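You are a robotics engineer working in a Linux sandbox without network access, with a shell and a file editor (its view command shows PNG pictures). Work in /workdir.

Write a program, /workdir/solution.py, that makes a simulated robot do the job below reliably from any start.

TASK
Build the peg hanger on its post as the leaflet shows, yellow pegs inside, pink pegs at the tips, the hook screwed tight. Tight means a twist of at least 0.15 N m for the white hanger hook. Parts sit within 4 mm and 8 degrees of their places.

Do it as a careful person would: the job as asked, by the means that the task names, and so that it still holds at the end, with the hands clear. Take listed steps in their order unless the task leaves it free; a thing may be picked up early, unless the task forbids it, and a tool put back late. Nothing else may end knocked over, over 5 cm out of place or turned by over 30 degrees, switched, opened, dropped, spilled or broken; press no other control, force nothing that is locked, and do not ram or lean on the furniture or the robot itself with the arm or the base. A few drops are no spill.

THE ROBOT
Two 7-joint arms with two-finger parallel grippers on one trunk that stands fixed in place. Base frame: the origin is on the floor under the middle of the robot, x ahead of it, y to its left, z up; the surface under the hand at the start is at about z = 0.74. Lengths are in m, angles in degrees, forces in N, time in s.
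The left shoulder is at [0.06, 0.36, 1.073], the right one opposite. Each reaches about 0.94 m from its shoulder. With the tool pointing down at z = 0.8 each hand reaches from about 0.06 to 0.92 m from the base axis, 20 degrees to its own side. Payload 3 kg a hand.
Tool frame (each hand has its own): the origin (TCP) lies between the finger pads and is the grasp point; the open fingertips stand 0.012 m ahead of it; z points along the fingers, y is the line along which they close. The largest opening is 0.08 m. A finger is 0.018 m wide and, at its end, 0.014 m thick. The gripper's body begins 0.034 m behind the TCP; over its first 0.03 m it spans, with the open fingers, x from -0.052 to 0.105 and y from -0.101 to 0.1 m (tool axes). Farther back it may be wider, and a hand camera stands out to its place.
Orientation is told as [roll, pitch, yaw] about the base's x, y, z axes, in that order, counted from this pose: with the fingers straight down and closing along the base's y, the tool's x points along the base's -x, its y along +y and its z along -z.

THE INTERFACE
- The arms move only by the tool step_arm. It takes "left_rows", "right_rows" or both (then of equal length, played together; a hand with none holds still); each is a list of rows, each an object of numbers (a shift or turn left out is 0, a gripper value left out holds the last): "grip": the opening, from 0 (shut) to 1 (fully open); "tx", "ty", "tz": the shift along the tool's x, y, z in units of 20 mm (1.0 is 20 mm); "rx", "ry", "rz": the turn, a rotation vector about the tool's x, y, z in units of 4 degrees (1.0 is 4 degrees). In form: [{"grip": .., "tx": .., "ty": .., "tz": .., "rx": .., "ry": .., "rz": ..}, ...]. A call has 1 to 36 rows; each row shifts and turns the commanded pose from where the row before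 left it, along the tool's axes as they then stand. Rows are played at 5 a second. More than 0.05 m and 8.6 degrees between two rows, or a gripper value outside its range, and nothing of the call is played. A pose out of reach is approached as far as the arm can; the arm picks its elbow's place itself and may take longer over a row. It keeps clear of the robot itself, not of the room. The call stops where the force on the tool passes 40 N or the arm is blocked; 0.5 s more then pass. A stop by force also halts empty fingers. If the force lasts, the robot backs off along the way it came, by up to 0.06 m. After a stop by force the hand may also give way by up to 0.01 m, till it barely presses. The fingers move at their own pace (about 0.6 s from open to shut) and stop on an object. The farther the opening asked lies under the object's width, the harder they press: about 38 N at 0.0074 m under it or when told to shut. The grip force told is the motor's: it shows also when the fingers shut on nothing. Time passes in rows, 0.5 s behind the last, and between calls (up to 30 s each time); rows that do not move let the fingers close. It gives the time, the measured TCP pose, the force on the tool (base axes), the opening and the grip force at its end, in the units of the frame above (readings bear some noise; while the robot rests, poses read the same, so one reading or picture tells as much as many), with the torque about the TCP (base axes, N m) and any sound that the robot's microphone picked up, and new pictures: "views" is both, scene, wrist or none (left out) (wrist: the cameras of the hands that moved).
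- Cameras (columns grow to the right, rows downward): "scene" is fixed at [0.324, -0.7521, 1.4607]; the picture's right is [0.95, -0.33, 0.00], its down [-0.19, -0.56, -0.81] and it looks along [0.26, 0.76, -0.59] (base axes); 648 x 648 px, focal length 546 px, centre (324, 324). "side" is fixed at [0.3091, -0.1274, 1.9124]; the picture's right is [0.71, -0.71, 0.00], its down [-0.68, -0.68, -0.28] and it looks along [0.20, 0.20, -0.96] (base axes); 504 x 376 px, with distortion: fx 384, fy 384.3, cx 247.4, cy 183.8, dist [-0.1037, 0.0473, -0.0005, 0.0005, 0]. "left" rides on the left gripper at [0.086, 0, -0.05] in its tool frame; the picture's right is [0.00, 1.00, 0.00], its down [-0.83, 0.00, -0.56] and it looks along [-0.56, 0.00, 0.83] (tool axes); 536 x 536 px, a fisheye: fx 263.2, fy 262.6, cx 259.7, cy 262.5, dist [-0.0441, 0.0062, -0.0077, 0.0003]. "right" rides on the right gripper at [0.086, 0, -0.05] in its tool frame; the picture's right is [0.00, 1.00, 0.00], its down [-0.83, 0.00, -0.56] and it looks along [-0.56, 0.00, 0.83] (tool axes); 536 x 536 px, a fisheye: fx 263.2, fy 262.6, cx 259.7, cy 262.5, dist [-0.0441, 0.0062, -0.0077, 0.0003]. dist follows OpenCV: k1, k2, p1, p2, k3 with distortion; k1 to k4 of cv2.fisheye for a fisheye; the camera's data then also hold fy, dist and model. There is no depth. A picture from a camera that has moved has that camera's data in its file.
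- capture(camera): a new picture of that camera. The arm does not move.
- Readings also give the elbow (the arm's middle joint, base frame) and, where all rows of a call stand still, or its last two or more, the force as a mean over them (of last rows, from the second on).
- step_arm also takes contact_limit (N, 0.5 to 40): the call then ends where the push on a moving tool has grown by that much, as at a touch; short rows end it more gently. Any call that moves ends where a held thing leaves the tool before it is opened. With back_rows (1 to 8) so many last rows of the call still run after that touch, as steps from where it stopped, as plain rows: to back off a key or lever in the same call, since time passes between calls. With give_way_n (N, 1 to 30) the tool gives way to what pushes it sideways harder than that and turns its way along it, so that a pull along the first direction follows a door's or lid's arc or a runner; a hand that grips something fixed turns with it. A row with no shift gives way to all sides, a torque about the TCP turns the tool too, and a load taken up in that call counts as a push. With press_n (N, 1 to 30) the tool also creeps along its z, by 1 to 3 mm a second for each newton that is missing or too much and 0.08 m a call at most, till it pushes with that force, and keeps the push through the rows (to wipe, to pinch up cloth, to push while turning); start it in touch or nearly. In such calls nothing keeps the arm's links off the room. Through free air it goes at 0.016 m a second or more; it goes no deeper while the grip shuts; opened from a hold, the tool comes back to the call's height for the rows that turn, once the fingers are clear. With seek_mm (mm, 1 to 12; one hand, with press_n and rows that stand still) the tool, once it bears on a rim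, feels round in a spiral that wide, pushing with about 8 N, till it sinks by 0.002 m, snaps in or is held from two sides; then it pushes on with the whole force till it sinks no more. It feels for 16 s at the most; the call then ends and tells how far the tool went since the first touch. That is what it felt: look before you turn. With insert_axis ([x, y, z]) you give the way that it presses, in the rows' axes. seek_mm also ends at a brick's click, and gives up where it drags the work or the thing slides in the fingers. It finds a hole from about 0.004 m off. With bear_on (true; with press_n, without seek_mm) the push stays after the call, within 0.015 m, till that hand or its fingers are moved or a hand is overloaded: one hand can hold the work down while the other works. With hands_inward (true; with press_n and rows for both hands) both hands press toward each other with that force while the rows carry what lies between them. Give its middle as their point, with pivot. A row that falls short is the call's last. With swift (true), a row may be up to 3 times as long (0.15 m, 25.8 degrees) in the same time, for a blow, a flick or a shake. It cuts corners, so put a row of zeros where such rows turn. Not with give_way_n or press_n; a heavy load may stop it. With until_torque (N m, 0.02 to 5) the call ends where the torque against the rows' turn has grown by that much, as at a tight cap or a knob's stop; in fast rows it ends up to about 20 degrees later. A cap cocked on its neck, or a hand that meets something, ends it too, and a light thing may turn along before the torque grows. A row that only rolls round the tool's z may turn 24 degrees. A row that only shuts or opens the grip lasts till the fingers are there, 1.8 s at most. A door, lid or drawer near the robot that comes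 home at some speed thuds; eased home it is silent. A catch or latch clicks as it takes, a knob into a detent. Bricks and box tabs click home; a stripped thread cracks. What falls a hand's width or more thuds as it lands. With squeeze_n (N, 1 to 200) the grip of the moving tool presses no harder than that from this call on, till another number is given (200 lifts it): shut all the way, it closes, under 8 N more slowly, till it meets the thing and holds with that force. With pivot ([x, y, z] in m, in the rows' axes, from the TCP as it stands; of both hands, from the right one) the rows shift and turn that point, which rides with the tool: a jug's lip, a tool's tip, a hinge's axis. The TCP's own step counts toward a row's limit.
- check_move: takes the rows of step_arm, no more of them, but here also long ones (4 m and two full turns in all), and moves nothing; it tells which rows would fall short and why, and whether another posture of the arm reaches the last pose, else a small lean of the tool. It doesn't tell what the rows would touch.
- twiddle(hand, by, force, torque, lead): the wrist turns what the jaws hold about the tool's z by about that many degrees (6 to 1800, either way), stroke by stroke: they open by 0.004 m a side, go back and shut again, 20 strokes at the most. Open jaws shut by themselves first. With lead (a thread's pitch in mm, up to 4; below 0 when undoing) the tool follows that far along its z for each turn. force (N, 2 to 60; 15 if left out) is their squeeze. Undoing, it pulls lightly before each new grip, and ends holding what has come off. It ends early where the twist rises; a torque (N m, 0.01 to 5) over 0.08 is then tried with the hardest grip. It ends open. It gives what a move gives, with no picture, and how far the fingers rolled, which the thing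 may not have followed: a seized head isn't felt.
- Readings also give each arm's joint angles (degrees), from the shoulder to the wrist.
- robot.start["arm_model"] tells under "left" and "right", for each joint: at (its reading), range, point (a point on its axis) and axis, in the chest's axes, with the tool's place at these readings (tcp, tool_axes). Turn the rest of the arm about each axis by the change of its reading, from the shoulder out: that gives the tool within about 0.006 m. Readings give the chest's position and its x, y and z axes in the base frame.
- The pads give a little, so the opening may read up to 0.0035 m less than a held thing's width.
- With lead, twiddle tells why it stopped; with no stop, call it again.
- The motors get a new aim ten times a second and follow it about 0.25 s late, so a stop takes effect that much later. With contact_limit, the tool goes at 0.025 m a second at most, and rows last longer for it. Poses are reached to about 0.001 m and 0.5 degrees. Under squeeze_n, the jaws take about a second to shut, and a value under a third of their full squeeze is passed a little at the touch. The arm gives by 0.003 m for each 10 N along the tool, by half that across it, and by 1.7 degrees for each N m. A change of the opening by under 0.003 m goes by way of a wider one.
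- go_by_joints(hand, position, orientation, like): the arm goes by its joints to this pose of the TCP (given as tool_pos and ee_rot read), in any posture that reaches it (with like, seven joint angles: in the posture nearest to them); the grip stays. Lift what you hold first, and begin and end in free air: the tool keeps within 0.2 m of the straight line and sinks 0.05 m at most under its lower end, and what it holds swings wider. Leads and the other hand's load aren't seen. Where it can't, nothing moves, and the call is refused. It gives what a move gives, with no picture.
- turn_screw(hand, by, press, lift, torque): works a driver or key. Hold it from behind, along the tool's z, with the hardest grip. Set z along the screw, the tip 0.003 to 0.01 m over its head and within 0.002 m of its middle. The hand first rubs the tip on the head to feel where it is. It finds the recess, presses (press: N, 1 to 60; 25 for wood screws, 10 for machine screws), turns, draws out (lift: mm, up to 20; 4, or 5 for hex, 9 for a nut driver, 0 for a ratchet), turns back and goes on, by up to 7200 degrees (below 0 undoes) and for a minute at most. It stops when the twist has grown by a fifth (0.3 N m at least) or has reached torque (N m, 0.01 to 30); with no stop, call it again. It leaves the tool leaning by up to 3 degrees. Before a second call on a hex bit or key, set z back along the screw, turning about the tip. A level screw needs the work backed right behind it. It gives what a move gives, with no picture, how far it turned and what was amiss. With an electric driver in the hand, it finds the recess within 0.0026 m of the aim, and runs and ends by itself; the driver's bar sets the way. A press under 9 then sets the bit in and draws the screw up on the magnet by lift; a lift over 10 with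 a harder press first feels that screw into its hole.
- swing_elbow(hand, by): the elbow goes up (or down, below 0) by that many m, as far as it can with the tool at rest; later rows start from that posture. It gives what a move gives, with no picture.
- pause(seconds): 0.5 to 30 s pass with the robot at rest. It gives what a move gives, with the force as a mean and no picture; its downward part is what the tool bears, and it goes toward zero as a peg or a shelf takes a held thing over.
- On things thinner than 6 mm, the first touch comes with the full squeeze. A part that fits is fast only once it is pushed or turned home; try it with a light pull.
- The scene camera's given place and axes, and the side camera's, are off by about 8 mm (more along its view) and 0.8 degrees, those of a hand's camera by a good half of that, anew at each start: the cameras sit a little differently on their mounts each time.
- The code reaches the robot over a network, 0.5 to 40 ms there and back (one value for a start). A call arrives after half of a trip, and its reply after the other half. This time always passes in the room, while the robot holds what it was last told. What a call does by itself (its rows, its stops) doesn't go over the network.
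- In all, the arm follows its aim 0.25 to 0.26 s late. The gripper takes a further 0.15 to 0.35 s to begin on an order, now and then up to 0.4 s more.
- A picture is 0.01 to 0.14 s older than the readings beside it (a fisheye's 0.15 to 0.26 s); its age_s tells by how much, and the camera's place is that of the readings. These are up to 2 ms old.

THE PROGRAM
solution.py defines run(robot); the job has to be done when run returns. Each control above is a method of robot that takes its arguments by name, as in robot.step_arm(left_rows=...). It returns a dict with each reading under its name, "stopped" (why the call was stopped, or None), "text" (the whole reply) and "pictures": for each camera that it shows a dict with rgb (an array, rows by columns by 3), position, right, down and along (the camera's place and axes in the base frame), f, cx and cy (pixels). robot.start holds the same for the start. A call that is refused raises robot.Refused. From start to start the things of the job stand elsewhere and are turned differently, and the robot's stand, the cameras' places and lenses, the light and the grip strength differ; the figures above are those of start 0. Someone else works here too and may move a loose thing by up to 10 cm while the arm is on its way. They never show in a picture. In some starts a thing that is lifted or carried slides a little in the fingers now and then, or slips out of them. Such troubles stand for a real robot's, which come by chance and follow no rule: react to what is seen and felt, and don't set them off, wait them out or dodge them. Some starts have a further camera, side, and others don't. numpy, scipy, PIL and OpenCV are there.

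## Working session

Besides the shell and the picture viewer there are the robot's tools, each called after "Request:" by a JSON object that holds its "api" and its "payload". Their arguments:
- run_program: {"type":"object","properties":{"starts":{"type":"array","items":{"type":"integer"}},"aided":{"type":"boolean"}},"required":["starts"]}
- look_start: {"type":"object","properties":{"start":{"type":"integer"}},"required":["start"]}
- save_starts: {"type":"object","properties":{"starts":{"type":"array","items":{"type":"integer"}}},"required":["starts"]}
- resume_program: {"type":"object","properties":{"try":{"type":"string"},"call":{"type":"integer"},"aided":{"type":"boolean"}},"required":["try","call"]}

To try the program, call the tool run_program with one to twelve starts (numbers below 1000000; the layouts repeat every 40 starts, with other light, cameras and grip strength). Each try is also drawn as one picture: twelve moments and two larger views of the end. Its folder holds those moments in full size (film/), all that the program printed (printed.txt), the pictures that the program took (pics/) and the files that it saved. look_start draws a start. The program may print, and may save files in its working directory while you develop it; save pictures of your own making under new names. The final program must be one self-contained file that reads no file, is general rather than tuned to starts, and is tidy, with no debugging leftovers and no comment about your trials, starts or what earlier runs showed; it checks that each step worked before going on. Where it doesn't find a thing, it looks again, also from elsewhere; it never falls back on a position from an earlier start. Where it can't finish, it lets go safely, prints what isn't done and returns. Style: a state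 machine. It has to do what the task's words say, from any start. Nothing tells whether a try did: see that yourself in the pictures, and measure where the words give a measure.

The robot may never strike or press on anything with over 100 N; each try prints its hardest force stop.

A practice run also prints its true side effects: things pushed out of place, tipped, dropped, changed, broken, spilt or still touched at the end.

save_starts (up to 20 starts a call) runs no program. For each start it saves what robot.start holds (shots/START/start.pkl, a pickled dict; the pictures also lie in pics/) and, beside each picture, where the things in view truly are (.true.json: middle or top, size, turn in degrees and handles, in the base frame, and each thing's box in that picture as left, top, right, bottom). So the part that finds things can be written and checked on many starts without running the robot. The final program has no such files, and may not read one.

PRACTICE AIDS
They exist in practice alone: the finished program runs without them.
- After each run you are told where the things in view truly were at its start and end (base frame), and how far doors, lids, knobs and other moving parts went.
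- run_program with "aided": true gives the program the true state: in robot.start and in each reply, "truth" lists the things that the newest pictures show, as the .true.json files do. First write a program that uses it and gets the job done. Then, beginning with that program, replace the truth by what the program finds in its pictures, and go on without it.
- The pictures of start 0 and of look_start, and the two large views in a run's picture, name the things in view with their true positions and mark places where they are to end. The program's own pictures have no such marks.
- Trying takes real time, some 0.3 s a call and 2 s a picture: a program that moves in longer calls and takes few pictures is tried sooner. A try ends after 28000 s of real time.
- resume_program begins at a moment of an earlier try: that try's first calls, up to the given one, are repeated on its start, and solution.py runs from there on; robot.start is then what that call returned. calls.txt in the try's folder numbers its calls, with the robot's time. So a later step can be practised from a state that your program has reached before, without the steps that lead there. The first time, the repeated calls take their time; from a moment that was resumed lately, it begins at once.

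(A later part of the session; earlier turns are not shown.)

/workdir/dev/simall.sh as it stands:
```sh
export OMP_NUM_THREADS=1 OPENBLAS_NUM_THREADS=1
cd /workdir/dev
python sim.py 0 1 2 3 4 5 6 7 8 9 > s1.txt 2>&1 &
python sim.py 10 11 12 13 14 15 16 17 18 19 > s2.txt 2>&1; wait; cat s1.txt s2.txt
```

```bash
cd /workdir; sed -n 1,400p src/60_job.py
```

```text
# ---------------------------------------------------------------- the job

PARKS = {"left": shift(0.30, 0.36, 1.15) @ DOWN, "right": shift(0.30, -0.40, 1.15) @ DOWN}
LOOKOUTS = ((0.5, 0.28, 1.12), (0.66, 0.28, 1.1), (0.5, -0.2, 1.12), (0.66, -0.2, 1.1))
CORNERS = ((0.5, 0.35), (0.8, 0.35), (0.5, 0.05), (0.8, 0.05), (0.5, -0.25), (0.8, -0.25))
HEADINGS = (0, 80, -80)
HOVER = 0.045
TIGHT = 0.35
RING_OPENING = 0.07
IN_HAND = (0.5, 0.4, 2.5, 0.7, 1.4, 1.5)
SLID = (2, 0.4, 6, 0.7, 8, 2)
IN_RACK = (0.6, 0.6, 0.3, 0, 0, 1.4)
LEANING = (3, 3, 2, 4, 4, 4)
OFFSETS = (0, 0, 1, -1, 2, -2, 3, -3, 0.5, -0.5, 1.5, -1.5)
PATIENCE = 12


class Job:
    """Each state is a method that returns the next state; a setback leads to recover."""

    def __init__(self, robot):
        self.rig, self.bench = Rig(robot), Bench()
        self.hands = [Hand(self.rig, side) for side in PARKS]
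        self.hand, self.planner = self.hands[0], Planner(self.bench, self.hands)
        self.views, self.places, self.uncalibrated = [], [], self.hands[::-1]
        self.move, self.tight, self.towed, self.tries = None, False, False, 0
        self.setbacks, self.progress = 0, 0

    def run(self, state):
        while state is not None:
            checkpoint(self, state)  #DEV
            try:
                state = state()
            except Setback as setback:
                print(f"Setback: {setback}.")
                log("SETBACK", state.__name__, setback)  #DEV
                self.setbacks += 1
                state = self.recover if self.setbacks <= PATIENCE else self.give_up

    # ------------------------------------------------------------ getting about

    def use(self, hand):
        """Makes a hand the working one and parks the other."""
        for other in self.hands:
            if other is not hand and other.active:
                self.hand = other
                self.travel(PARKS[other.side])
            other.active = other is hand
        self.hand = hand

    def travel(self, goal, opening=None):
        self.hand.travel(self.bench.space(self.hand.load), goal, opening)

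    def look_at(self, place, height, heading=0, tilt=0):
        """A view from as nearly over a place as the hand can get."""
        hand, space = self.hand, self.bench.space()
        ray = unit(np.subtract(place[:2], hand.shoulder[:2]))
        attitude = turn(z=np.degrees(np.arctan2(ray[1], ray[0])) + hand.sign * heading) @ DOWN @ turn(y=tilt)
        for back in np.arange(0.04, 0.4, 0.01):
            tool = shift(*place[:2] - back * ray, height + max(0.0, back - 0.2)) @ attitude
            if hand.strain(tool) < np.inf and space.travel_gap(hand, tool, hand.width) > 0.015:
                self.travel(tool)
                return hand.look()
        raise Setback("there is no room to look from")

    def lose(self, part):
        """Strikes a part off, to be looked for around its last place."""
        self.bench.forget(part)
        self.places = [part.middle[:2]] + sorted(CORNERS, key=lambda corner: norm(corner - part.middle[:2]))[:3]

    # ------------------------------------------------------------ finding things

    def survey(self):
        """Finds the walls, the leaflets and the post."""
        self.views = []
        for x, y, z in LOOKOUTS:
            self.use(self.hands[y < 0])
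            self.travel(shift(x, y, z + 0.01 * self.setbacks) @ DOWN, FULL_OPENING)
            self.views.append(self.hand.look())
        self.bench.measure_room(self.views[:2], self.views[2:])
        found = [item for view in self.views for item in search(view, POST, (0.4, -0.3), (0.95, 0.45))]
        if not found:
            raise Setback("the post is not in sight")
        self.bench.set_post(max(found, key=first)[1])
        return self.calibrate

    def calibrate(self):
        """Learns how a hand's camera sits, from views of the post."""
        post = self.bench.post
        self.use(self.uncalibrated[0])
        views = [self.look_at(spot(post.pose), *stance)
                 for stance in ((0.96, 80), (0.92, 0, 15), (0.97, 0, -15), (0.93, -80), (0.94, -170))]
        pose, match = calibrate(self.hand, post.pose, views + [view for view in self.views if view.hand is self.hand])
        if match < SURE - 0.1:
            self.bench.post = None
            raise Setback("the views of the post do not agree")
        post.pose = max((pose, pose @ turn(z=90)), key=lambda pose: fit(SPIGOT, pose, views, [0.3] * 6, FINE)[1])
        del self.uncalibrated[0]
        if self.uncalibrated:
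            return self.calibrate
        self.bench.take_stock(self.views)
        self.places = list(CORNERS)
        return self.search

    def search(self):
        """Looks for missing parts around one place after another."""
        if not (self.bench.missing() and self.places):
            return self.choose
        place = np.array(self.places.pop(0))
        if place[1] * self.hand.sign < -0.2:
            self.use(self.hands[int(place[1] < 0)])
        views = [self.look_at(place, 1.0, heading) for heading in HEADINGS]
        self.bench.take_stock(views, place)
        return self.search

    # ------------------------------------------------------------ moving a part

    def choose(self):
        shape, self.move = self.bench.next_shape(), None
        if self.bench.built(HOOK) and not self.tight:
            return self.reach_hook
        if shape is None:
            return self.inspect
        if not self.bench.loose(shape):
            self.places = [np.add(corner, 0.01 * self.setbacks - 0.03) for corner in CORNERS]
            self.setbacks += PATIENCE // 2
            raise Setback(f"no {shape.name} is in sight")
        if shape in PEGS.values() and self.bench.rack is not None and not self.towed:
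            self.move = self.planner.tow()
        self.move = self.move or self.planner.next_move(shape)
        if self.move is None or self.setbacks > PATIENCE:
            print(f"There is no way to bring a {shape.name}.")
            return self.give_up
        if isinstance(self.move, Drag):
            return self.drag
        log("move", self.move.hand.side, self.move.part.shape.name, say(self.move.part.pose), "->", say(self.move.goal), "cost", round(self.move.cost, 1), "grasp", say(self.move.grasp.tool))  #DEV
        return self.approach

    def approach(self):
        """Hovers over the part and sees whether it lies where it was seen."""
        hand, part, grasp = self.move[1:4]
        self.use(hand)
        expected = part.pose
        self.travel(backed(expected @ grasp.tool, expected, HOVER), grasp.width + SPARE_OPENING)
        view, racked = hand.look(), part.seat in self.bench.holes
        rack_gone = racked and not self.bench.refit_rack(view)
        if part.shape is ARM:
            self.bench.tell_side_up(part, view)
        if not any(self.bench.refit(part, [view], spreads) for spreads in ([IN_RACK] if racked else [LYING, LEANING])):
            if rack_gone and not self.bench.find_rack(self.look_at(self.bench.rack.middle, 1.05)):
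                raise Setback("the rack is not where it was")
            if apart(expected, part.pose)[0] > 5 * MM:
                return self.choose
            self.bench.ghosts.append(part)
            self.lose(part)
            raise Setback(f"the {part.shape.name} is not where it was")
        distance, angle = apart(expected, part.pose)
        if distance > 5 * MM or angle > 5:
            return self.choose
        return self.tow if self.move.errand and self.move.errand.part is self.bench.rack else self.grasp

    def grasp(self):
        hand, part, grasp = self.move[1:4]
        self.take(part, grasp)
        seat, depth = part.seat, 0.0 if part.seat is None else part.seat.depth
        if seat is None or seat in self.bench.holes:
            free = not hand.feel(raised(hand.aim, depth + 0.012), 5 * MM, 6)
        else:
            free = hand.draw_out(depth + 0.012)
        if not free:
            hand.slide(part.pose @ grasp.tool, (0, 0, 0), [1], 4)
            self.let_go(grasp.width + SPARE_OPENING)
            raise Setback(f"the {part.shape.name} does not come free")
        self.bench.put(part, None)
        return self.poke if self.move.errand else self.carry

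    def take(self, part, grasp):
        hand, tool = self.hand, part.pose @ grasp.tool
        hand.go(hand.corrected(backed(tool, part.pose, 0.8 * HOVER), (0, 0, 0)))
        if hand.feel(hand.corrected(backed(tool, part.pose, 2 * MM), (0, 0, 0)), 5 * MM, 4):
            raise Setback(f"the fingers touched something beside the {part.shape.name}")
        hand.settle(tool, tolerance=0.5 * MM)
        hand.grip(0.0)
        log("  grip", hand.width, (hand.force - hand.tare).round(1))  #DEV
        if not -3.5 * MM < hand.width - grasp.width < 2 * MM:
            hand.grip(grasp.width + SPARE_OPENING)
            raise Setback(f"the fingers missed the {part.shape.name}")
        hand.load, hand.hold = part, inverse(grasp.tool)

    def carry(self):
        hand, seat, goal = self.hand, self.move.seat, self.move.goal
        self.travel(raised(goal @ inverse(hand.hold), seat.depth + 0.018))
        self.tries = 0
        return self.insert

    def sight(self):
        """Looks at the load and its seat; returns the tool's pose with the load seated."""
        hand, part, _, seat, goal = self.move[1:6]
        view = hand.look()
        pose, match = fit(part.shape, part.pose, [view], IN_HAND, COARSE, (), plumbed(hand.pose), 4)
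        if match < SURE + 0.1:
            slid = fit(part.shape, part.pose, [view], SLID, COARSE, (), plumbed(hand.pose), 5)
            pose, match = slid if slid[1] > max(match + 0.07, SURE + 0.08) else (pose, match)
        log("  hold", np.round(np.r_[spot(inverse(hand.pose) @ pose @ inverse(hand.hold)) / MM, rotation_of(inverse(hand.pose) @ pose @ inverse(hand.hold))], 1), round(match, 2))  #DEV
        if match > SURE - 0.1 and (not self.tries or apart(pose, part.pose)[0] > 1.5 * MM):
            part.pose, hand.hold = pose, inverse(hand.pose) @ pose
        elif match <= SURE - 0.1 and self.tries > 2:
            raise Setback(f"the {part.shape.name} sits badly in the fingers")
        if seat in self.bench.holes:
            self.bench.refit_rack(view)
        elif seat.parent in self.bench.built(ARM) and not self.bench.refit(seat.parent, [view], ON_HANGER):
            self.bench.follow_hanger(view)
        return min(seat.poses(part.shape), key=lambda pose: apart(pose, goal)[1]) @ inverse(hand.hold)

    def insert(self):
        """Lowers the load into its seat. After a miss it rises and aims anew, later a little to either side."""
        hand, part, grasp, seat = self.move[1:5]
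        target, entry = self.sight(), seat.depth / MM
        target = shift(*unit(np.cross(target[:3, 1], [0, 0, 1])) * OFFSETS[self.tries] * MM) @ target
        foot, enough = carried(hand.hold, part.shape.foot), 5 if seat.parent is None else 2

        def height():
            return (carried(hand.pose, foot) - carried(target, foot))[2] / MM

        if not hand.slide(target, foot, [entry + 8], 4):
            hand.settle(raised(target, (entry + 2.5) * MM), foot)
            if part.shape in PEGS.values() and seat.parent is not None:
                enough = entry - 12
                if not hand.slide(target, foot, [entry - 5], 3) and hand.push()[2] < 0.7:
                    last = 1.5 + grasp.drop / MM
                    if hand.slide(target, foot, [*np.arange(entry - 15, last + 8, -10), last], 3):
                        hand.ease_off(enough - height())
            else:
                hand.slide(target, foot, [entry - 5, 3, -1] if entry > 8 else [-1], 3)
                log("  lowered to", round(height(), 1))  #DEV
                if height() > enough and seat.parent is not None:
                    hand.seek()
        log("  inserted to", round(height(), 1))  #DEV
        if height() < enough:
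            return self.release
        hand.go(raised(hand.aim, (entry + 18 - height()) * MM), stride=4 * MM)
        self.tries += 1
        if self.tries == len(OFFSETS):
            raise Setback(f"the {part.shape.name} does not go in")
        return self.insert

    def let_go(self, opening):
        hand = self.hand
        pose = hand.unload().pose
        hand.grip(opening)
        hand.go(backed(hand.aim, pose, HOVER), stride=0.015)

    def release(self):
        """Lets go and sees whether the part has stayed in its seat."""
        hand, part, grasp, seat = self.move[1:5]
        self.let_go(grasp.width + SPARE_OPENING)
        part.pose = raised(part.pose, (spot(seat.pose) - spot(part.pose))[2])
        if seat.parent is None:
            if tipped(part):
                self.lose(part)
            return self.search
        view = self.look_at(spot(seat.pose), 0.97) if lean_of(hand.pose @ DOWN) > 25 else hand.look()
        if part.shape is ARM:
            self.bench.refit(seat.parent, [view], (0.3, 0.3, 0.3, 0.2, 0.2, 1.5))
        if seat.parent in self.bench.built(ARM):
            self.bench.follow_hanger(view)
        seen = self.bench.refit(part, [view], SEATED, 0.4)
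        log("  seated", say(inverse(seat.pose) @ part.pose))  #DEV
        if not (seen and seat.holds(part)):
            self.lose(part)
            raise Setback(f"the {part.shape.name} is not in its seat")
        self.bench.put(part, seat)
        built = sum(len(self.bench.built(shape)) for shape in STEPS)
        if built > self.progress:
            self.progress, self.setbacks = built, 0
        return self.search

    # ------------------------------------------------------------ making room

    def drag(self):
        """Pulls a part that cannot be gripped along the table, then looks where it has got to."""
        (hand, part, tool, step), self.move = self.move, None
        self.setbacks += 1
        log("drag", hand.side, say(part.pose), "tool", say(tool), step.round(3))  #DEV
        self.use(hand)
        self.planner.shunned.append(tool)
        self.travel(raised(tool, HOVER), 0.0)
        expected = part.middle
        if not self.bench.refit(part, [hand.look()], LYING, 0.4):
            self.lose(part)
            raise Setback(f"the {part.shape.name} is not where it was")
        tool = shift(*(part.middle - expected)[:2]) @ tool
        if hand.feel(hand.corrected(raised(tool, 3 * MM), (0, 0, 0)), 5 * MM, 4):
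            raise Setback(f"the fingers touched something beside the {part.shape.name}")
        hand.feel(raised(hand.aim, -8 * MM), MM, 3)
        hand.rub(step)
        log("  dragged", say(hand.pose), hand.force - hand.tare)  #DEV
        hand.go(raised(hand.aim, HOVER), stride=0.015)
        part.pose = shift(*step) @ part.pose
        self.lose(part)
        return self.search

    def poke(self):
        """Pushes a part that the hand cannot get at along the table, with the held peg for a stick."""
        hand, part, tool, step = self.move.errand
        log("poke", hand.side, say(part.pose), "tool", say(tool), step.round(3))  #DEV
        self.setbacks += 1
        self.travel(raised(tool, 0.03))
        hand.rest()
        hand.tare = hand.force
        if not hand.feel(hand.corrected(tool, (0, 0, 0)), 5 * MM, 3):
            hand.feel(shift(*step) @ hand.aim, 4 * MM, 4)
        log("  poked", say(hand.pose), hand.force - hand.tare)  #DEV
        hand.go(raised(hand.aim, 0.06), stride=0.015)
        part.pose = shift(*0.8 * step) @ part.pose
        self.lose(part)
        return self.carry

    def tow(self):
        """Pulls the rack away from the post, with one of its pegs for a handle."""
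        hand, part, grasp = self.move[1:4]
        step, before = self.move.errand.step, spot(part.pose)
        self.take(part, grasp)
        self.towed = True
        hand.feel(shift(*step[:2]) @ hand.aim, 2.5 * MM, 15)
        log("  towed", say(hand.pose), hand.force - hand.tare)  #DEV
        hand.go(shift(*-MM * unit(step[:2])) @ hand.pose)
        step = spot(hand.pose @ hand.hold) - before
        self.let_go(grasp.width + SPARE_OPENING)
        self.bench.move(self.bench.rack, shift(*step[:2]) @ self.bench.rack.pose)
        part.pose = part.seat.pose
        self.bench.find_rack(self.look_at(self.bench.rack.middle, 1.0))
        return self.choose

    # ------------------------------------------------------------ screwing the hook

    def ring_grasp(self, hand):
        """The upright grasp of the hook that leaves the most room to turn it clockwise."""
        pose = self.bench.built(HOOK)[0].pose
        upright = shift(*spot(pose)) @ turn(z=yaw_of(pose))
        tools = [upright @ grasp.tool for grasp in grasps_of(HOOK) if grasp.cost == 0]
        return min(tools, key=lambda tool: abs(hand.wrist(tool)[1] - ROLL_LIMIT + 100))

    def reach_hook(self):
        self.use(min(self.hands, key=lambda hand: hand.strain(raised(self.ring_grasp(hand), HOVER))))
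        self.travel(raised(self.ring_grasp(self.hand), HOVER), RING_OPENING)
        self.hand.rest()
        self.hand.tare = self.hand.force
        if self.hand.feel(raised(self.hand.aim, -HOVER), 5 * MM, 4):
            raise Setback("the fingers touched something beside the hook")
        self.tries = 0
        return self.grip_hook

    def grip_hook(self):
        hand, hook = self.hand, self.bench.built(HOOK)[0]
        if not self.bench.refit(hook, [hand.look()], (1, 1, 1.5, 1, 1, 3), 0.4):
            if not self.tight:
                self.lose(hook)
            raise Setback("the hook is not seen where it was")
        hand.settle(self.ring_grasp(hand), tolerance=0.4 * MM)
        hand.grip(0.0)
        if not 6 * MM < hand.width < 11 * MM:
            hand.grip(RING_OPENING)
            raise Setback("the fingers missed the hook")
        hand.load, hand.hold = hook, inverse(hand.pose) @ hook.pose
        return self.centre if self.tight else self.stroke

    def stroke(self):
        """Turns the hook as far as the wrist goes, or until it is tight."""
        hand, left = self.hand, self.bench.thread_left()
        angle = min(180, hand.wrist(hand.pose)[1] + ROLL_LIMIT - 15)
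        self.tries += 1
        log("  stroke", round(left, 1), round(angle))  #DEV
        if self.tries > 14:
            raise Setback("the hook does not screw down")
        if hand.roll(angle, 15 if left > 2.5 else 5, press_n=3, until_torque=0.2):
            if left > 4:
                hand.roll(-min(90, ROLL_LIMIT - hand.wrist(hand.pose)[1]), 10, press_n=2)
                raise Setback("the hook binds on its thread")
            for _ in range(8):
                hand.roll(1.5, 1.5)
                log("    torque", hand.reading("ft_torque"))  #DEV
                if hand.reading("ft_torque")[2] > TIGHT:
                    self.tight = True
                    hand.roll(-5, 2.5)
                    return self.centre
        hand.unload()
        hand.aim = hand.pose
        hand.grip(RING_OPENING)
        hand.roll(hand.wrist(hand.aim)[1] - hand.wrist(self.ring_grasp(hand))[1], 23)
        return self.grip_hook

    def centre(self):
        """Turns the hanger by its hook to the middle of its play."""
        hand = self.hand
        for _ in range(4):
            view = hand.look()
            hook = hand.load.pose
```

```bash
cd /workdir; sed -n 400,483p src/60_job.py; (bash dev/simall.sh > /tmp/simall.txt 2>&1 &) 
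```

```text
            hook = hand.load.pose
            twist = self.bench.follow_hanger(view)
            hand.load.pose = hook
            if abs(twist) < 0.3:
                break
            hand.roll(twist, 2)
        self.let_go(RING_OPENING)
        return self.choose

    # ------------------------------------------------------------ ending

    def inspect(self):
        """Looks the hanger over: every peg in its slot, and the arms over their places."""
        views = [self.look_at(spot(self.bench.post.pose), 1.03, heading) for heading in (60, -100)]
        twist = np.mean([self.bench.follow_hanger(view) for view in views])
        for peg in [part for shape in PEGS.values() for part in self.bench.built(shape)]:
            if self.bench.shows_peg(peg.seat, views) is not peg.shape:
                self.lose(peg)
                raise Setback(f"a {peg.shape.name} has left its slot")
        if abs(twist) > 0.6 and self.setbacks < PATIENCE:
            self.setbacks += PATIENCE // 3
            return self.reach_hook
        self.park()
        print("The hanger is built.")
        return None

    def park(self):
        for hand in self.hands:
            self.hand = hand
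            with contextlib.suppress(Setback):
                if hand.active:
                    self.travel(PARKS[hand.side])

    def recover(self):
        """Gets the hand free and empty, and takes the job up again."""
        hand, move, self.move = self.hand, self.move, None
        hand.aim = hand.pose
        if hand.load is not None and hand.width < 3 * MM:
            self.lose(hand.unload())
            hand.grip(0.03)
        elif move is not None and move.part in self.bench.parts:
            self.planner.shunned.append((move.goal if hand.load else move.part.pose) @ move.grasp.tool)
        if hand.load is not None and hand.load.seat is not None:
            self.let_go(RING_OPENING)
        self.rise()
        if hand.load is not None:
            self.move = self.planner.way_out(hand, self.bench.vacant(self.bench.holes) * (hand.load.shape in PEGS.values()))
            return self.carry if self.move else self.give_up
        if self.bench.post is None:
            return self.survey
        return self.calibrate if self.uncalibrated else self.search

    def rise(self):
        """Backs straight up out of a tight spot."""
        hand = self.hand
        space = self.bench.space(hand.load)
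        for _ in range(4):
            above = raised(hand.aim, 0.015)
            if space.travel_gap(hand, hand.aim, hand.width) > 0.012 or hand.feel(above, 5 * MM, 6):
                break

    def give_up(self):
        """Sets down what is held, takes the hands away and tells what is not done."""
        hand = self.hand
        hand.aim = hand.pose
        with contextlib.suppress(Setback):
            self.rise()
            move = hand.load and hand.load.seat is None and self.planner.way_out(hand, [])
            if move:
                self.travel(raised(move.goal @ move.grasp.tool, 0.02))
                hand.feel(raised(hand.aim, -0.02), 2 * MM, 3)
        with contextlib.suppress(Setback):
            if hand.load is not None:
                self.let_go(min(hand.width + SPARE_OPENING, FULL_OPENING))
        self.park()
        undone = [f"{count - len(self.bench.built(shape))} x {shape.name} not placed"
                  for shape, count in STEPS.items() if len(self.bench.built(shape)) < count]
        print("Not done:", ", ".join(undone + ["hook not screwed tight"] * (not self.tight)) or "the last check")
        return None


def run(robot):
    job = Job(robot)
    job.run(job.survey)
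```

```bash
cd /workdir; cat src/55_model.py
```

```text
# ---------------------------------------------------------------- what is where

STEPS = {HUB: 1, ARM: 6, HOOK: 1, PEGS["yellow"]: 6, PEGS["pink"]: 6}
HOOK_LOOSE, HOOK_TIGHT = 47.2, 38.0
ON_HANGER = (0.7, 1, 0.5, 0.3, 0.5, 1.5)
SEATED = (1, 1, 1.5, 1, 2, 2)
LYING = (3, 3, 0.4, 0, 0, 3)
OVERTURNED = shift(z=20.9 * MM) @ turn(y=5.2) @ turn(x=180)
ASLANT = 55


class Seat:
    """A place on a parent. A part is engaged over the last stretch of its way down, the depth."""

    def __init__(self, parent, place, depth):
        self.parent, self.place, self.depth = parent, place, depth * MM

    @property
    def pose(self):
        return self.place if self.parent is None else self.parent.pose @ self.place

    def poses(self, shape):
        """The poses in which a part fits."""
        if self.parent is None:
            return [self.place]
        upright = shift(*spot(self.pose)) @ turn(z=yaw_of(self.pose))
        return [upright @ turn(z=yaw) for yaw in range(0, 360, 30 if shape is HOOK else shape.period)]

    def holds(self, part):
        """Whether a part is all the way in."""
        relative = inverse(self.pose) @ part.pose
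        return norm(spot(relative)[:2]) < 3 * MM and spot(relative)[2] < 3 * MM and lean_of(relative) < 6


class Bench:
    """The room, the post, the rack, the parts and their seats, as far as they are known."""

    def __init__(self):
        self.walls, self.post, self.rack = np.array([2.0, 2.0]), None, None
        self.leaflets, self.parts, self.holes, self.ghosts = [], [], [], []
        self.seats = {shape: [] for shape in STEPS}

    def things(self, *but):
        everything = self.post, self.rack, *self.leaflets, *self.parts
        return [thing for thing in everything if thing is not None and thing not in but]

    def space(self, *but):
        return Space(self.walls, self.things(*but))

    def around(self, part):
        """The things that may hide some of a part."""
        return [thing for thing in self.things(part) if norm(thing.middle - part.middle) < 0.2]

    def built(self, shape):
        return [part for part in self.parts if part.shape is shape and part.seat in self.seats[shape]]

    def loose(self, shape):
        return [part for part in self.parts if part.shape is shape and part.seat not in self.seats[shape]]

    def vacant(self, seats):
        return [seat for seat in seats if all(part.seat is not seat for part in self.parts)]

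    def next_shape(self):
        return next((shape for shape, count in STEPS.items() if len(self.built(shape)) < count), None)

    def set_post(self, pose):
        self.post = Part(POST, pose)
        self.seats[HUB] = [Seat(self.post, shift(z=77.6 * MM) @ turn(z=30), 10.4)]

    def set_rack(self, pose):
        self.rack = Part(RACK, pose)
        self.holes = [Seat(self.rack, hole, PEG_DEPTH) for hole in HOLES]

    def put(self, part, seat):
        """Notes where a part sits, and the seats that it offers once it is built in."""
        part.seat = seat
        for seats in self.seats.values():
            seats[:] = [other for other in seats if other.parent is not part]
        if part in self.built(HUB):
            self.seats[ARM] = [Seat(part, turn(z=yaw) @ shift(36 * MM, 0, 18 * MM), 18) for yaw in range(0, 360, 60)]
            self.seats[HOOK] = [Seat(part, shift(z=HOOK_LOOSE * MM), 2.5)]
        if part in self.built(ARM):
            for colour, x in SLOTS.items():
                self.seats[PEGS[colour]].append(Seat(part, shift(x * MM, 0, 9.8 * MM), PEG_DEPTH))

    def move(self, part, pose):
        """Gives a part a new pose; what sits in it goes along."""
        for other in self.parts:
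            if other.seat is not None and other.seat.parent is part:
                self.move(other, pose @ inverse(part.pose) @ other.pose)
        part.pose = pose

    def refit(self, part, views, spreads, least=SURE):
        """Corrects a part's pose from the views; returns whether they show it."""
        axes = shift(*spot(part.pose)) @ turn(z=yaw_of(part.pose))
        pose, match = fit(part.shape, part.pose, views, spreads, COARSE, self.around(part), axes, 3)
        log("  refit", part.shape.name, say(pose), "moved", np.round(np.multiply(apart(pose, part.pose), [1000, 1]), 1), "match", round(match, 2))  #DEV
        if match > least:
            self.move(part, pose)
        return match > least

    def tell_side_up(self, arm, view):
        """An arm on its back looks much like an upright one; gives it the pose that matches better."""
        fits = [fit(ARM, pose, [view], LYING, COARSE, self.around(arm), shift(*spot(pose)), 1)
                for pose in (arm.pose, arm.pose @ OVERTURNED)]
        log("  side up", [round(match, 2) for _, match in fits])  #DEV
        if fits[1][1] > max(fits[0][1] + 0.04, SURE):
            arm.pose = fits[1][0]

    def rack_top(self):
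        return rack_top_shape(tuple(not self.vacant([hole]) for hole in self.holes))

    def refit_rack(self, view):
        others = [thing for thing in self.around(self.rack) if thing.seat not in self.holes]
        pose, match = fit(self.rack_top(), self.rack.pose, [view], (3, 3, 0.3, 0, 0, 2), COARSE, others, rounds=3)
        log("  rack", say(pose), "moved", np.round(np.multiply(apart(pose, self.rack.pose), [1000, 1]), 1), "match", round(match, 2))  #DEV
        if match > 0.4:
            self.move(self.rack, pose)
        return match > 0.4

    def follow_hanger(self, view):
        """Notes how the hanger has turned in its play; returns by how much its tips stand turned counterclockwise."""
        hub, arms = self.built(HUB)[0], self.built(ARM)
        sight = spot(view.camera) - spot(hub.pose)
        if sight[2] < 0.07 or norm(sight[:2]) > 0.3:
            return 0.0
        face = stacked(np.concatenate([oblong(4, 14, x) for x in (30, 42, 78, 90, 118)]), [9.8]) * MM
        points = carried(inverse(hub.pose), np.concatenate([carried(arm.pose, face) for arm in arms]))
        poses = [hub.pose @ turn(z=yaw) for yaw in np.arange(-9, 9.1, 0.5)]
        scores = [view.likeness("blue", view.project(carried(pose, points))[None]).sum() for pose in poses]
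        before, tips = hub.pose, []
        self.move(hub, poses[gaussian_filter1d(scores, 1.5).argmax()])
        for arm in arms:
            pegs = [peg for peg in self.built(PEGS["pink"]) if peg.seat.parent is arm]
            if pegs and self.refit(pegs[0], [view], (2, 2, 0.5, 0.5, 0.5, 2), 0.6):
                tips.append(spot(pegs[0].pose))
            elif not pegs and self.refit(arm, [view], ON_HANGER, 0.6):
                tips.append(carried(arm.pose, [SLOTS["pink"] * MM, 0, 0]))
        if not tips:
            self.move(hub, before)
            return 0.0
        x, y, _ = carried(inverse(self.seats[HUB][0].pose), tips).T
        log("  twist", np.round(wrapped(np.degrees(np.arctan2(y, x)), 60), 1))  #DEV
        return wrapped(np.degrees(np.arctan2(y, x)), 60).mean()

    def thread_left(self):
        """How far the hook still stands above the arms (mm)."""
        return (spot(self.built(HOOK)[0].pose) - spot(self.built(HUB)[0].pose))[2] / MM - HOOK_TIGHT

    def measure_room(self, left, right):
        """Finds the walls and the leaflets in the two hands' views from their lookouts."""
        self.walls = np.array([find_wall(right[-1], 0, np.arange(0.8, 1.3, 0.002), np.arange(-0.4, -0.08, 0.01)),
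                               find_wall(left[-1], 1, np.arange(0.3, 0.8, 0.002), np.arange(0.5, 0.9, 0.01))])
        found = find_leaflet(left + right, -0.1, 0.3), find_leaflet(right, -0.9, -0.5)
        self.leaflets = [Part(LEAFLET, pose) for pose, _ in found]
        log("room", self.walls, [(say(pose), round(match, 2)) for pose, match in found])  #DEV

    def missing(self):
        """How many parts of each shape are not accounted for."""
        counts = {shape: count - sum(part.shape is shape for part in self.parts) for shape, count in STEPS.items()}
        return {shape: count for shape, count in counts.items() if count > 0}

    def forget(self, part):
        """Strikes off a part that is not where it was thought to be, and what was thought to sit in it."""
        for other in [other for other in self.parts if other.seat is not None and other.seat.parent is part]:
            self.forget(other)
        self.put(part, None)
        self.parts.remove(part)

    def take_stock(self, views, place=None):
        """Adds what the views show of the rack and the missing parts: upright, or near a place in any pose."""
        low, high = (0.3, -0.5), np.minimum(self.walls - 0.02, 1.05)
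        if self.rack is None:
            full = rack_top_shape((True,) * len(HOLES))
            found = [item for view in views for item in search(view, full, low, high, self.things())]
            if found:
                self.set_rack(max(found, key=first)[1])
        if self.built(HOOK):
            self.follow_hanger(views[-1])
        for hole in self.vacant(self.holes):
            shape = self.shows_peg(hole, views)
            if shape in self.missing() and place is None:
                self.parts.append(Part(shape, hole.pose, hole))
            elif shape in self.missing():
                self.read_seat(shape, hole, views)
        for shape in self.missing():
            for seat in self.vacant(self.seats[shape]):
                self.read_seat(shape, seat, views)
        for shape, count in self.missing().items():
            if place is not None:
                self.admit(shape, search_around(views, shape, place, self.things(), (TABLE, TABLE + RACK_TOP * MM)))
            elif shape not in PEGS.values():
                self.admit(shape, [item for view in views for item in search(view, shape, low, high, self.things(), most=count)])

    def shows_peg(self, seat, views):
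        """The kind of peg whose head the views show over a hole or a slot, if any."""
        top = carried(seat.pose, stacked(np.r_[oblong(17, 11), oblong(17, 0), oblong(0, 11)], [9.6]) * MM)
        blinds = self.built(HOOK) + self.built(ARM)
        for view in sorted(views, key=lambda view: norm(spot(view.camera) - spot(seat.pose))):
            if view.shows(top).all() and not any(part.hides(top, spot(view.camera), 0.0).any() for part in blinds):
                shares = {colour: view.likeness(colour, view.project(top)[None]).mean() for colour in PEGS}
                colour = max(shares, key=shares.get)
                return PEGS[colour] if shares[colour] > -0.4 else None
        return None

    def read_seat(self, shape, seat, views):
        """Notes a part that is found to sit in its seat."""
        part = Part(shape, seat.pose)
        others = self.around(part)
        fits = [fit(shape, pose, views, SEATED, COARSE[1:], others) for pose in seat.poses(shape)[:6]]
        part.pose, match = max(fits, key=lambda item: item[1])
        log("  read seat", shape.name, round(match, 2))  #DEV
        if match > SURE + 0.1 and seat.holds(part) and shape in self.missing():
            self.parts.append(part)
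            self.put(part, seat)

    def admit(self, shape, found):
        """Takes up the best of the finds that are neither known already nor known to be false."""
        for merit, pose in sorted(found, key=lambda item: -item[0]):
            part = Part(shape, pose)
            known = any(norm(part.middle - other.middle) < 0.025 for other in self.parts if other.shape is shape)
            doubts = sum(norm(part.middle - ghost.middle) < 0.005 for ghost in self.ghosts if ghost.shape is shape)
            if merit > 0.36 + 0.1 * doubts and not known and shape in self.missing():
                log("  found", shape.name, say(pose), round(merit, 2))  #DEV
                self.parts.append(part)

    def find_rack(self, view):
        """Looks for the rack around its last place."""
        shape, middle = self.rack_top(), spot(self.rack.pose)
        others = [thing for thing in self.things(self.rack) if thing.seat not in self.holes]
        chart = Chart(view, shape.colour, middle[:2] - 0.3, middle[:2] + 0.3, TABLE, others)
        guesses = [chart.best_shift(shape, self.rack.pose @ turn(z=yaw), 0.13)[1] for yaw in range(-42, 43, 6)]
        pose, match = max((fit(shape, guess, [view], ON_TABLE, COARSE, others) for guess in guesses),
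                          key=lambda item: item[1])
        log("  find rack", say(pose), round(match, 2))  #DEV
        if match > SURE:
            self.move(self.rack, pose)
        return match > SURE


# ---------------------------------------------------------------- what to move next

def tipped(part):
    return part.shape in (HUB, HOOK) and lean_of(part.pose) > ASLANT - 10


def setting_down(part):
    """How a part is put on the table.

    A peg lies, and an arm that has rolled over is stood on end. A hub or a hook that has
    tipped over is turned back far enough to settle upright by itself.
    """
    if part.shape in PEGS.values():
        return max(part.shape.rests[:4], key=lambda rest: rest[2, :3] @ part.pose[2, :3])
    if part.shape is ARM and lean_of(part.pose) > 50 and abs(part.pose[2, 0]) < 0.7:
        return shift(z=10.4 * MM) @ turn(y=-90)
    if tipped(part):
        pose = turn(*unit(np.cross(part.pose[:3, 2], [0, 0, 1])) * (lean_of(part.pose) - ASLANT)) @ part.pose
        return raised(pose, -part.shape.bottom(pose))
    return EYE


class Planner:
    """Picks the hand, the part, the grasp and the seat for the next move."""

    def __init__(self, bench, hands):
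        self.bench, self.hands, self.shunned = bench, hands, []

    def next_move(self, shape):
        """Parts that lie about go first, the nearest first; of the pegs' slots, the hardest to reach."""
        parts = sorted(self.bench.loose(shape), key=self.distance)
        seats = self.bench.vacant(self.bench.seats[shape])
        strays = [part for part in parts if part.seat is None]
        goals, outlets = seats + self.bench.vacant(self.bench.holes) * (shape in PEGS.values()), {}
        for part in strays:
            move = self.direct([part], self.priced(goals, [part]))
            if move is None:
                outlets[part] = self.priced(goals, [part]) | self.onward([part], goals, self.table_seats(part))
                move = self.direct([part], outlets[part])
            if move:
                return self.rescue(move) or move
        if strays:
            return next(filter(None, (self.drag(part, outlets[part]) for part in strays)), None)
        moves = [self.direct(parts, self.priced([seat], parts)) for seat in seats]
        for seat, move in zip(seats, moves):
            relay = move is None and self.direct(parts, self.onward(parts, [seat], self.bench.vacant(self.bench.holes)))
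            if relay:
                return relay
        return max(filter(None, moves), key=first, default=None)

    def distance(self, part):
        return norm(part.middle[:2] - self.bench.post.middle[:2])

    def direct(self, parts, prices, ignored=()):
        """The cheapest move of one of the parts to one of the seats for which there is a price."""
        if not (parts and prices):
            return None
        shape = parts[0].shape
        offers = [(0.5 * (not hand.active) + 4 * min(self.distance(part), 0.25), hand, part)
                  for hand in self.hands for part in parts]
        goals = [(price, seat, pose) for seat, price in prices.items() for pose in seat.poses(shape)]
        return best_move(self.bench.walls, self.bench.things(*ignored), offers, goals, grasps_of(shape), self.shunned)

    def priced(self, seats, parts):
        """The seats, each with how much an arm in it would be in the way of the arms that still lie around."""
        others = [other for other in self.bench.loose(ARM) if other not in parts and parts[0].shape is ARM]
        return {seat: sum(4 * max(0.0, 1 - norm((other.middle - carried(seat.pose, ARM.middle))[:2]) / 0.2)
                          for other in others) for seat in seats}

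    def onward(self, parts, seats, stops):
        """The stops from which such a part can be taken on to one of the seats, each with what that costs."""
        prices, ignored = self.priced(seats, parts), parts if len(parts) == 1 else ()
        moves = {stop: self.direct([Part(parts[0].shape, stop.pose)], prices, ignored) for stop in stops}
        return {stop: move.cost for stop, move in moves.items() if move}

    def graspable(self, shape, pose, space, effort=1.5):
        return any(space.crowding(hand, pose @ grasp.tool, grasp.width + SPARE_OPENING, pose) < effort
                   for grasp in grasps_of(shape) for hand in self.hands if hand.strain(pose @ grasp.tool) < effort)

    def rescue(self, move):
        """A move or a drag that first gets a part out of a corner in which this move would shut it."""
        strays = [part for part in self.bench.parts if part.seat is None]
        placed = Part(move.part.shape, move.goal)
        for part in strays:
            if part is move.part or self.distance(part) > 0.3 or move.seat.parent is None:
                continue
            if self.graspable(part.shape, part.pose, Space(self.bench.walls, self.bench.things(part, move.part) + [placed])):
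                continue
            stops = dict.fromkeys(self.table_seats(part), 0.0)
            rescue = self.direct([part], stops)
            if not rescue and not self.graspable(part.shape, part.pose, self.bench.space(*strays), np.inf):
                rescue = self.drag(part, stops)
            if rescue:
                return rescue
        return None

    def drag(self, part, outlets):
        """A way to shift a part along the table: the shortest that frees it for an outlet, else one toward the open."""
        space = self.bench.space(part)
        opening = np.array([spot(seat.pose)[:2] for seat in self.table_seats(part)] or [[0.45, 0.1]])
        least = min(3 * MM, space.part_gap(part.shape, part.pose) - MM)
        heading = turn(z=np.degrees(np.arctan2(*part.lengthwise[1::-1])))[:2, :2]
        steps = [heading @ way * length for length in (0.04, 0.07, 0.1, 0.02) for way in polygon(1, 16)]
        steps = [step for step in steps if (part.middle[:2] + step > (0.39, -0.3)).all()
                 and all(space.part_gap(part.shape, moved @ part.pose) >= least for moved in sweep(step))]
        options = []
        for surcharge, ways in ((0.0, self.pulls), (0.03, self.pokes)):
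            for step, way in ways(part, steps, space):
                moved = Part(part.shape, shift(*0.8 * step) @ part.pose)
                if self.graspable(part.shape, moved.pose, space, 3) and self.direct([moved], outlets, [part]):
                    return way
                remoteness = norm(opening - moved.middle[:2]).min() - 2 * min(self.distance(moved), 0.2)
                options.append((remoteness + surcharge, way))
        return min(options, key=first, default=(0, None))[1]

    def pulls(self, part, steps, space):
        """The steps by which a part can be pulled with the shut fingers on its top, each with how."""
        presses = [(hand, tool) for tool in presses_on(part) for hand in self.hands
                   if hand.strain(tool) < np.inf and not shunning(tool, self.shunned)
                   and space.crowding(hand, tool, 0.0) < np.inf]
        for step in steps:
            for hand, tool in presses[::len(presses) // 200 + 1]:
                if all(space.crowding(hand, moved @ tool, 0.0) < np.inf for moved in sweep(step)):
                    yield step, Drag(hand, part, tool, step)
                    break

    def pokes(self, part, steps, space):
        """The steps by which a part can be pushed with a peg for a stick, each with the move that borrows the peg."""
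        borrowings = [move for move in map(self.borrowing, self.hands) if move]
        for step in steps:
            push = step + 12 * MM * unit(step)
            for start, move in itertools.product(sticks_behind(part, unit(step)), borrowings):
                if all(space.crowding(move.hand, moved @ start @ move.grasp.tool, move.grasp.width) < np.inf
                       and space.part_gap(move.part.shape, moved @ start) > 0.5 * MM for moved in sweep(push)):
                    yield step, move._replace(errand=Drag(move.hand, part, start @ move.grasp.tool, push))
                    break

    def borrowing(self, hand):
        """A move in which the hand takes a peg by the very top of its head and puts it back."""
        grasps = [from_above(0, 16, heading, 0, 14) for heading in (0, 180)]
        moves = [best_move(self.bench.walls, self.bench.things(), [(9 * (peg.seat not in self.bench.holes), hand, peg)],
                           [(0.0, peg.seat, peg.pose)], grasps, self.shunned)
                 for peg in self.bench.parts if peg.shape in PEGS.values() and peg.seat is not None]
        return min(filter(None, moves), key=first, default=None)

    def tow(self):
        """A move that pulls the rack, by one of its pegs, out from under the hanger's tips."""
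        rack = self.bench.rack
        axis = carried(inverse(rack.pose), spot(self.bench.post.pose))
        away = (np.clip(axis, RACK.cloud.min(0), RACK.cloud.max(0)) - axis) @ rack.pose[:3, :3].T * [1, 1, 0]
        if norm(away) > 0.162:
            return None
        moves = []
        for peg in (part for part in self.bench.parts if part.seat in self.bench.holes):
            offset = peg.middle - rack.middle
            price = 40 * abs(np.cross(unit(away), offset)[2]) - 10 * unit(away) @ offset
            grasps = [grasp for grasp in grasps_of(peg.shape) if not grasp.drop]
            moves.append(best_move(self.bench.walls, self.bench.things(), [(price, hand, peg) for hand in self.hands],
                                   [(0.0, peg.seat, peg.pose)], grasps, self.shunned))
        move = min(filter(None, moves), key=first, default=None)
        step = unit(away) * min(0.038, 0.185 - norm(away))
        return move and move._replace(errand=Drag(move.hand, rack, move.goal @ move.grasp.tool, step))

    def way_out(self, hand, stops):
        """A move that puts the hand's load down in one of these seats, else on the table."""
        part, space = hand.load, self.bench.space(hand.load)
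        grasp, moves = Grasp(inverse(hand.hold), hand.width, 0.0, 28 * MM), []
        for stop in stops + self.table_seats(part):
            for goal in stop.poses(part.shape):
                tool = raised(goal, min(grasp.drop, stop.depth) + 2 * MM) @ grasp.tool
                cost = space.crowding(hand, tool, hand.width + SPARE_OPENING, goal) + hand.strain(tool)
                cost += 5 * norm(spot(tool) - spot(hand.pose)) + shunning(tool, self.shunned) + 4 * (stop.parent is None)
                moves.append(Move(cost, hand, part, grasp, stop, goal))
        return min((move for move in moves if move.cost < np.inf), key=first, default=None)

    def table_seats(self, part):
        """A few roomy places on the table."""
        points = self.bench.space(part).points[:, :2]
        places = np.mgrid[0.43:0.76:0.04, -0.15:0.41:0.04].reshape(2, -1).T
        gaps = np.array([norm(points - place).min() for place in places])
        gaps = np.minimum(gaps, (self.bench.walls - places).min(1) - 0.06)
        gaps = np.minimum(gaps, norm(places - self.bench.post.middle[:2]) - 0.12)
        chosen = []
        for index in np.argsort(0.1 * abs(places[:, 1] - 0.1) - np.minimum(gaps, 0.12)):
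            if gaps[index] > 0.075 and len(chosen) < 4 and all(norm(places[index] - other) > 0.09 for other in chosen):
                chosen.append(places[index])
        rest = setting_down(part)
        rest = shift(*-carried(rest, part.shape.middle)[:2]) @ rest
        return [Seat(None, shift(*place, TABLE) @ turn(z=yaw) @ rest, 0)
                for place in chosen for yaw in range(0, 360, 30)]
```

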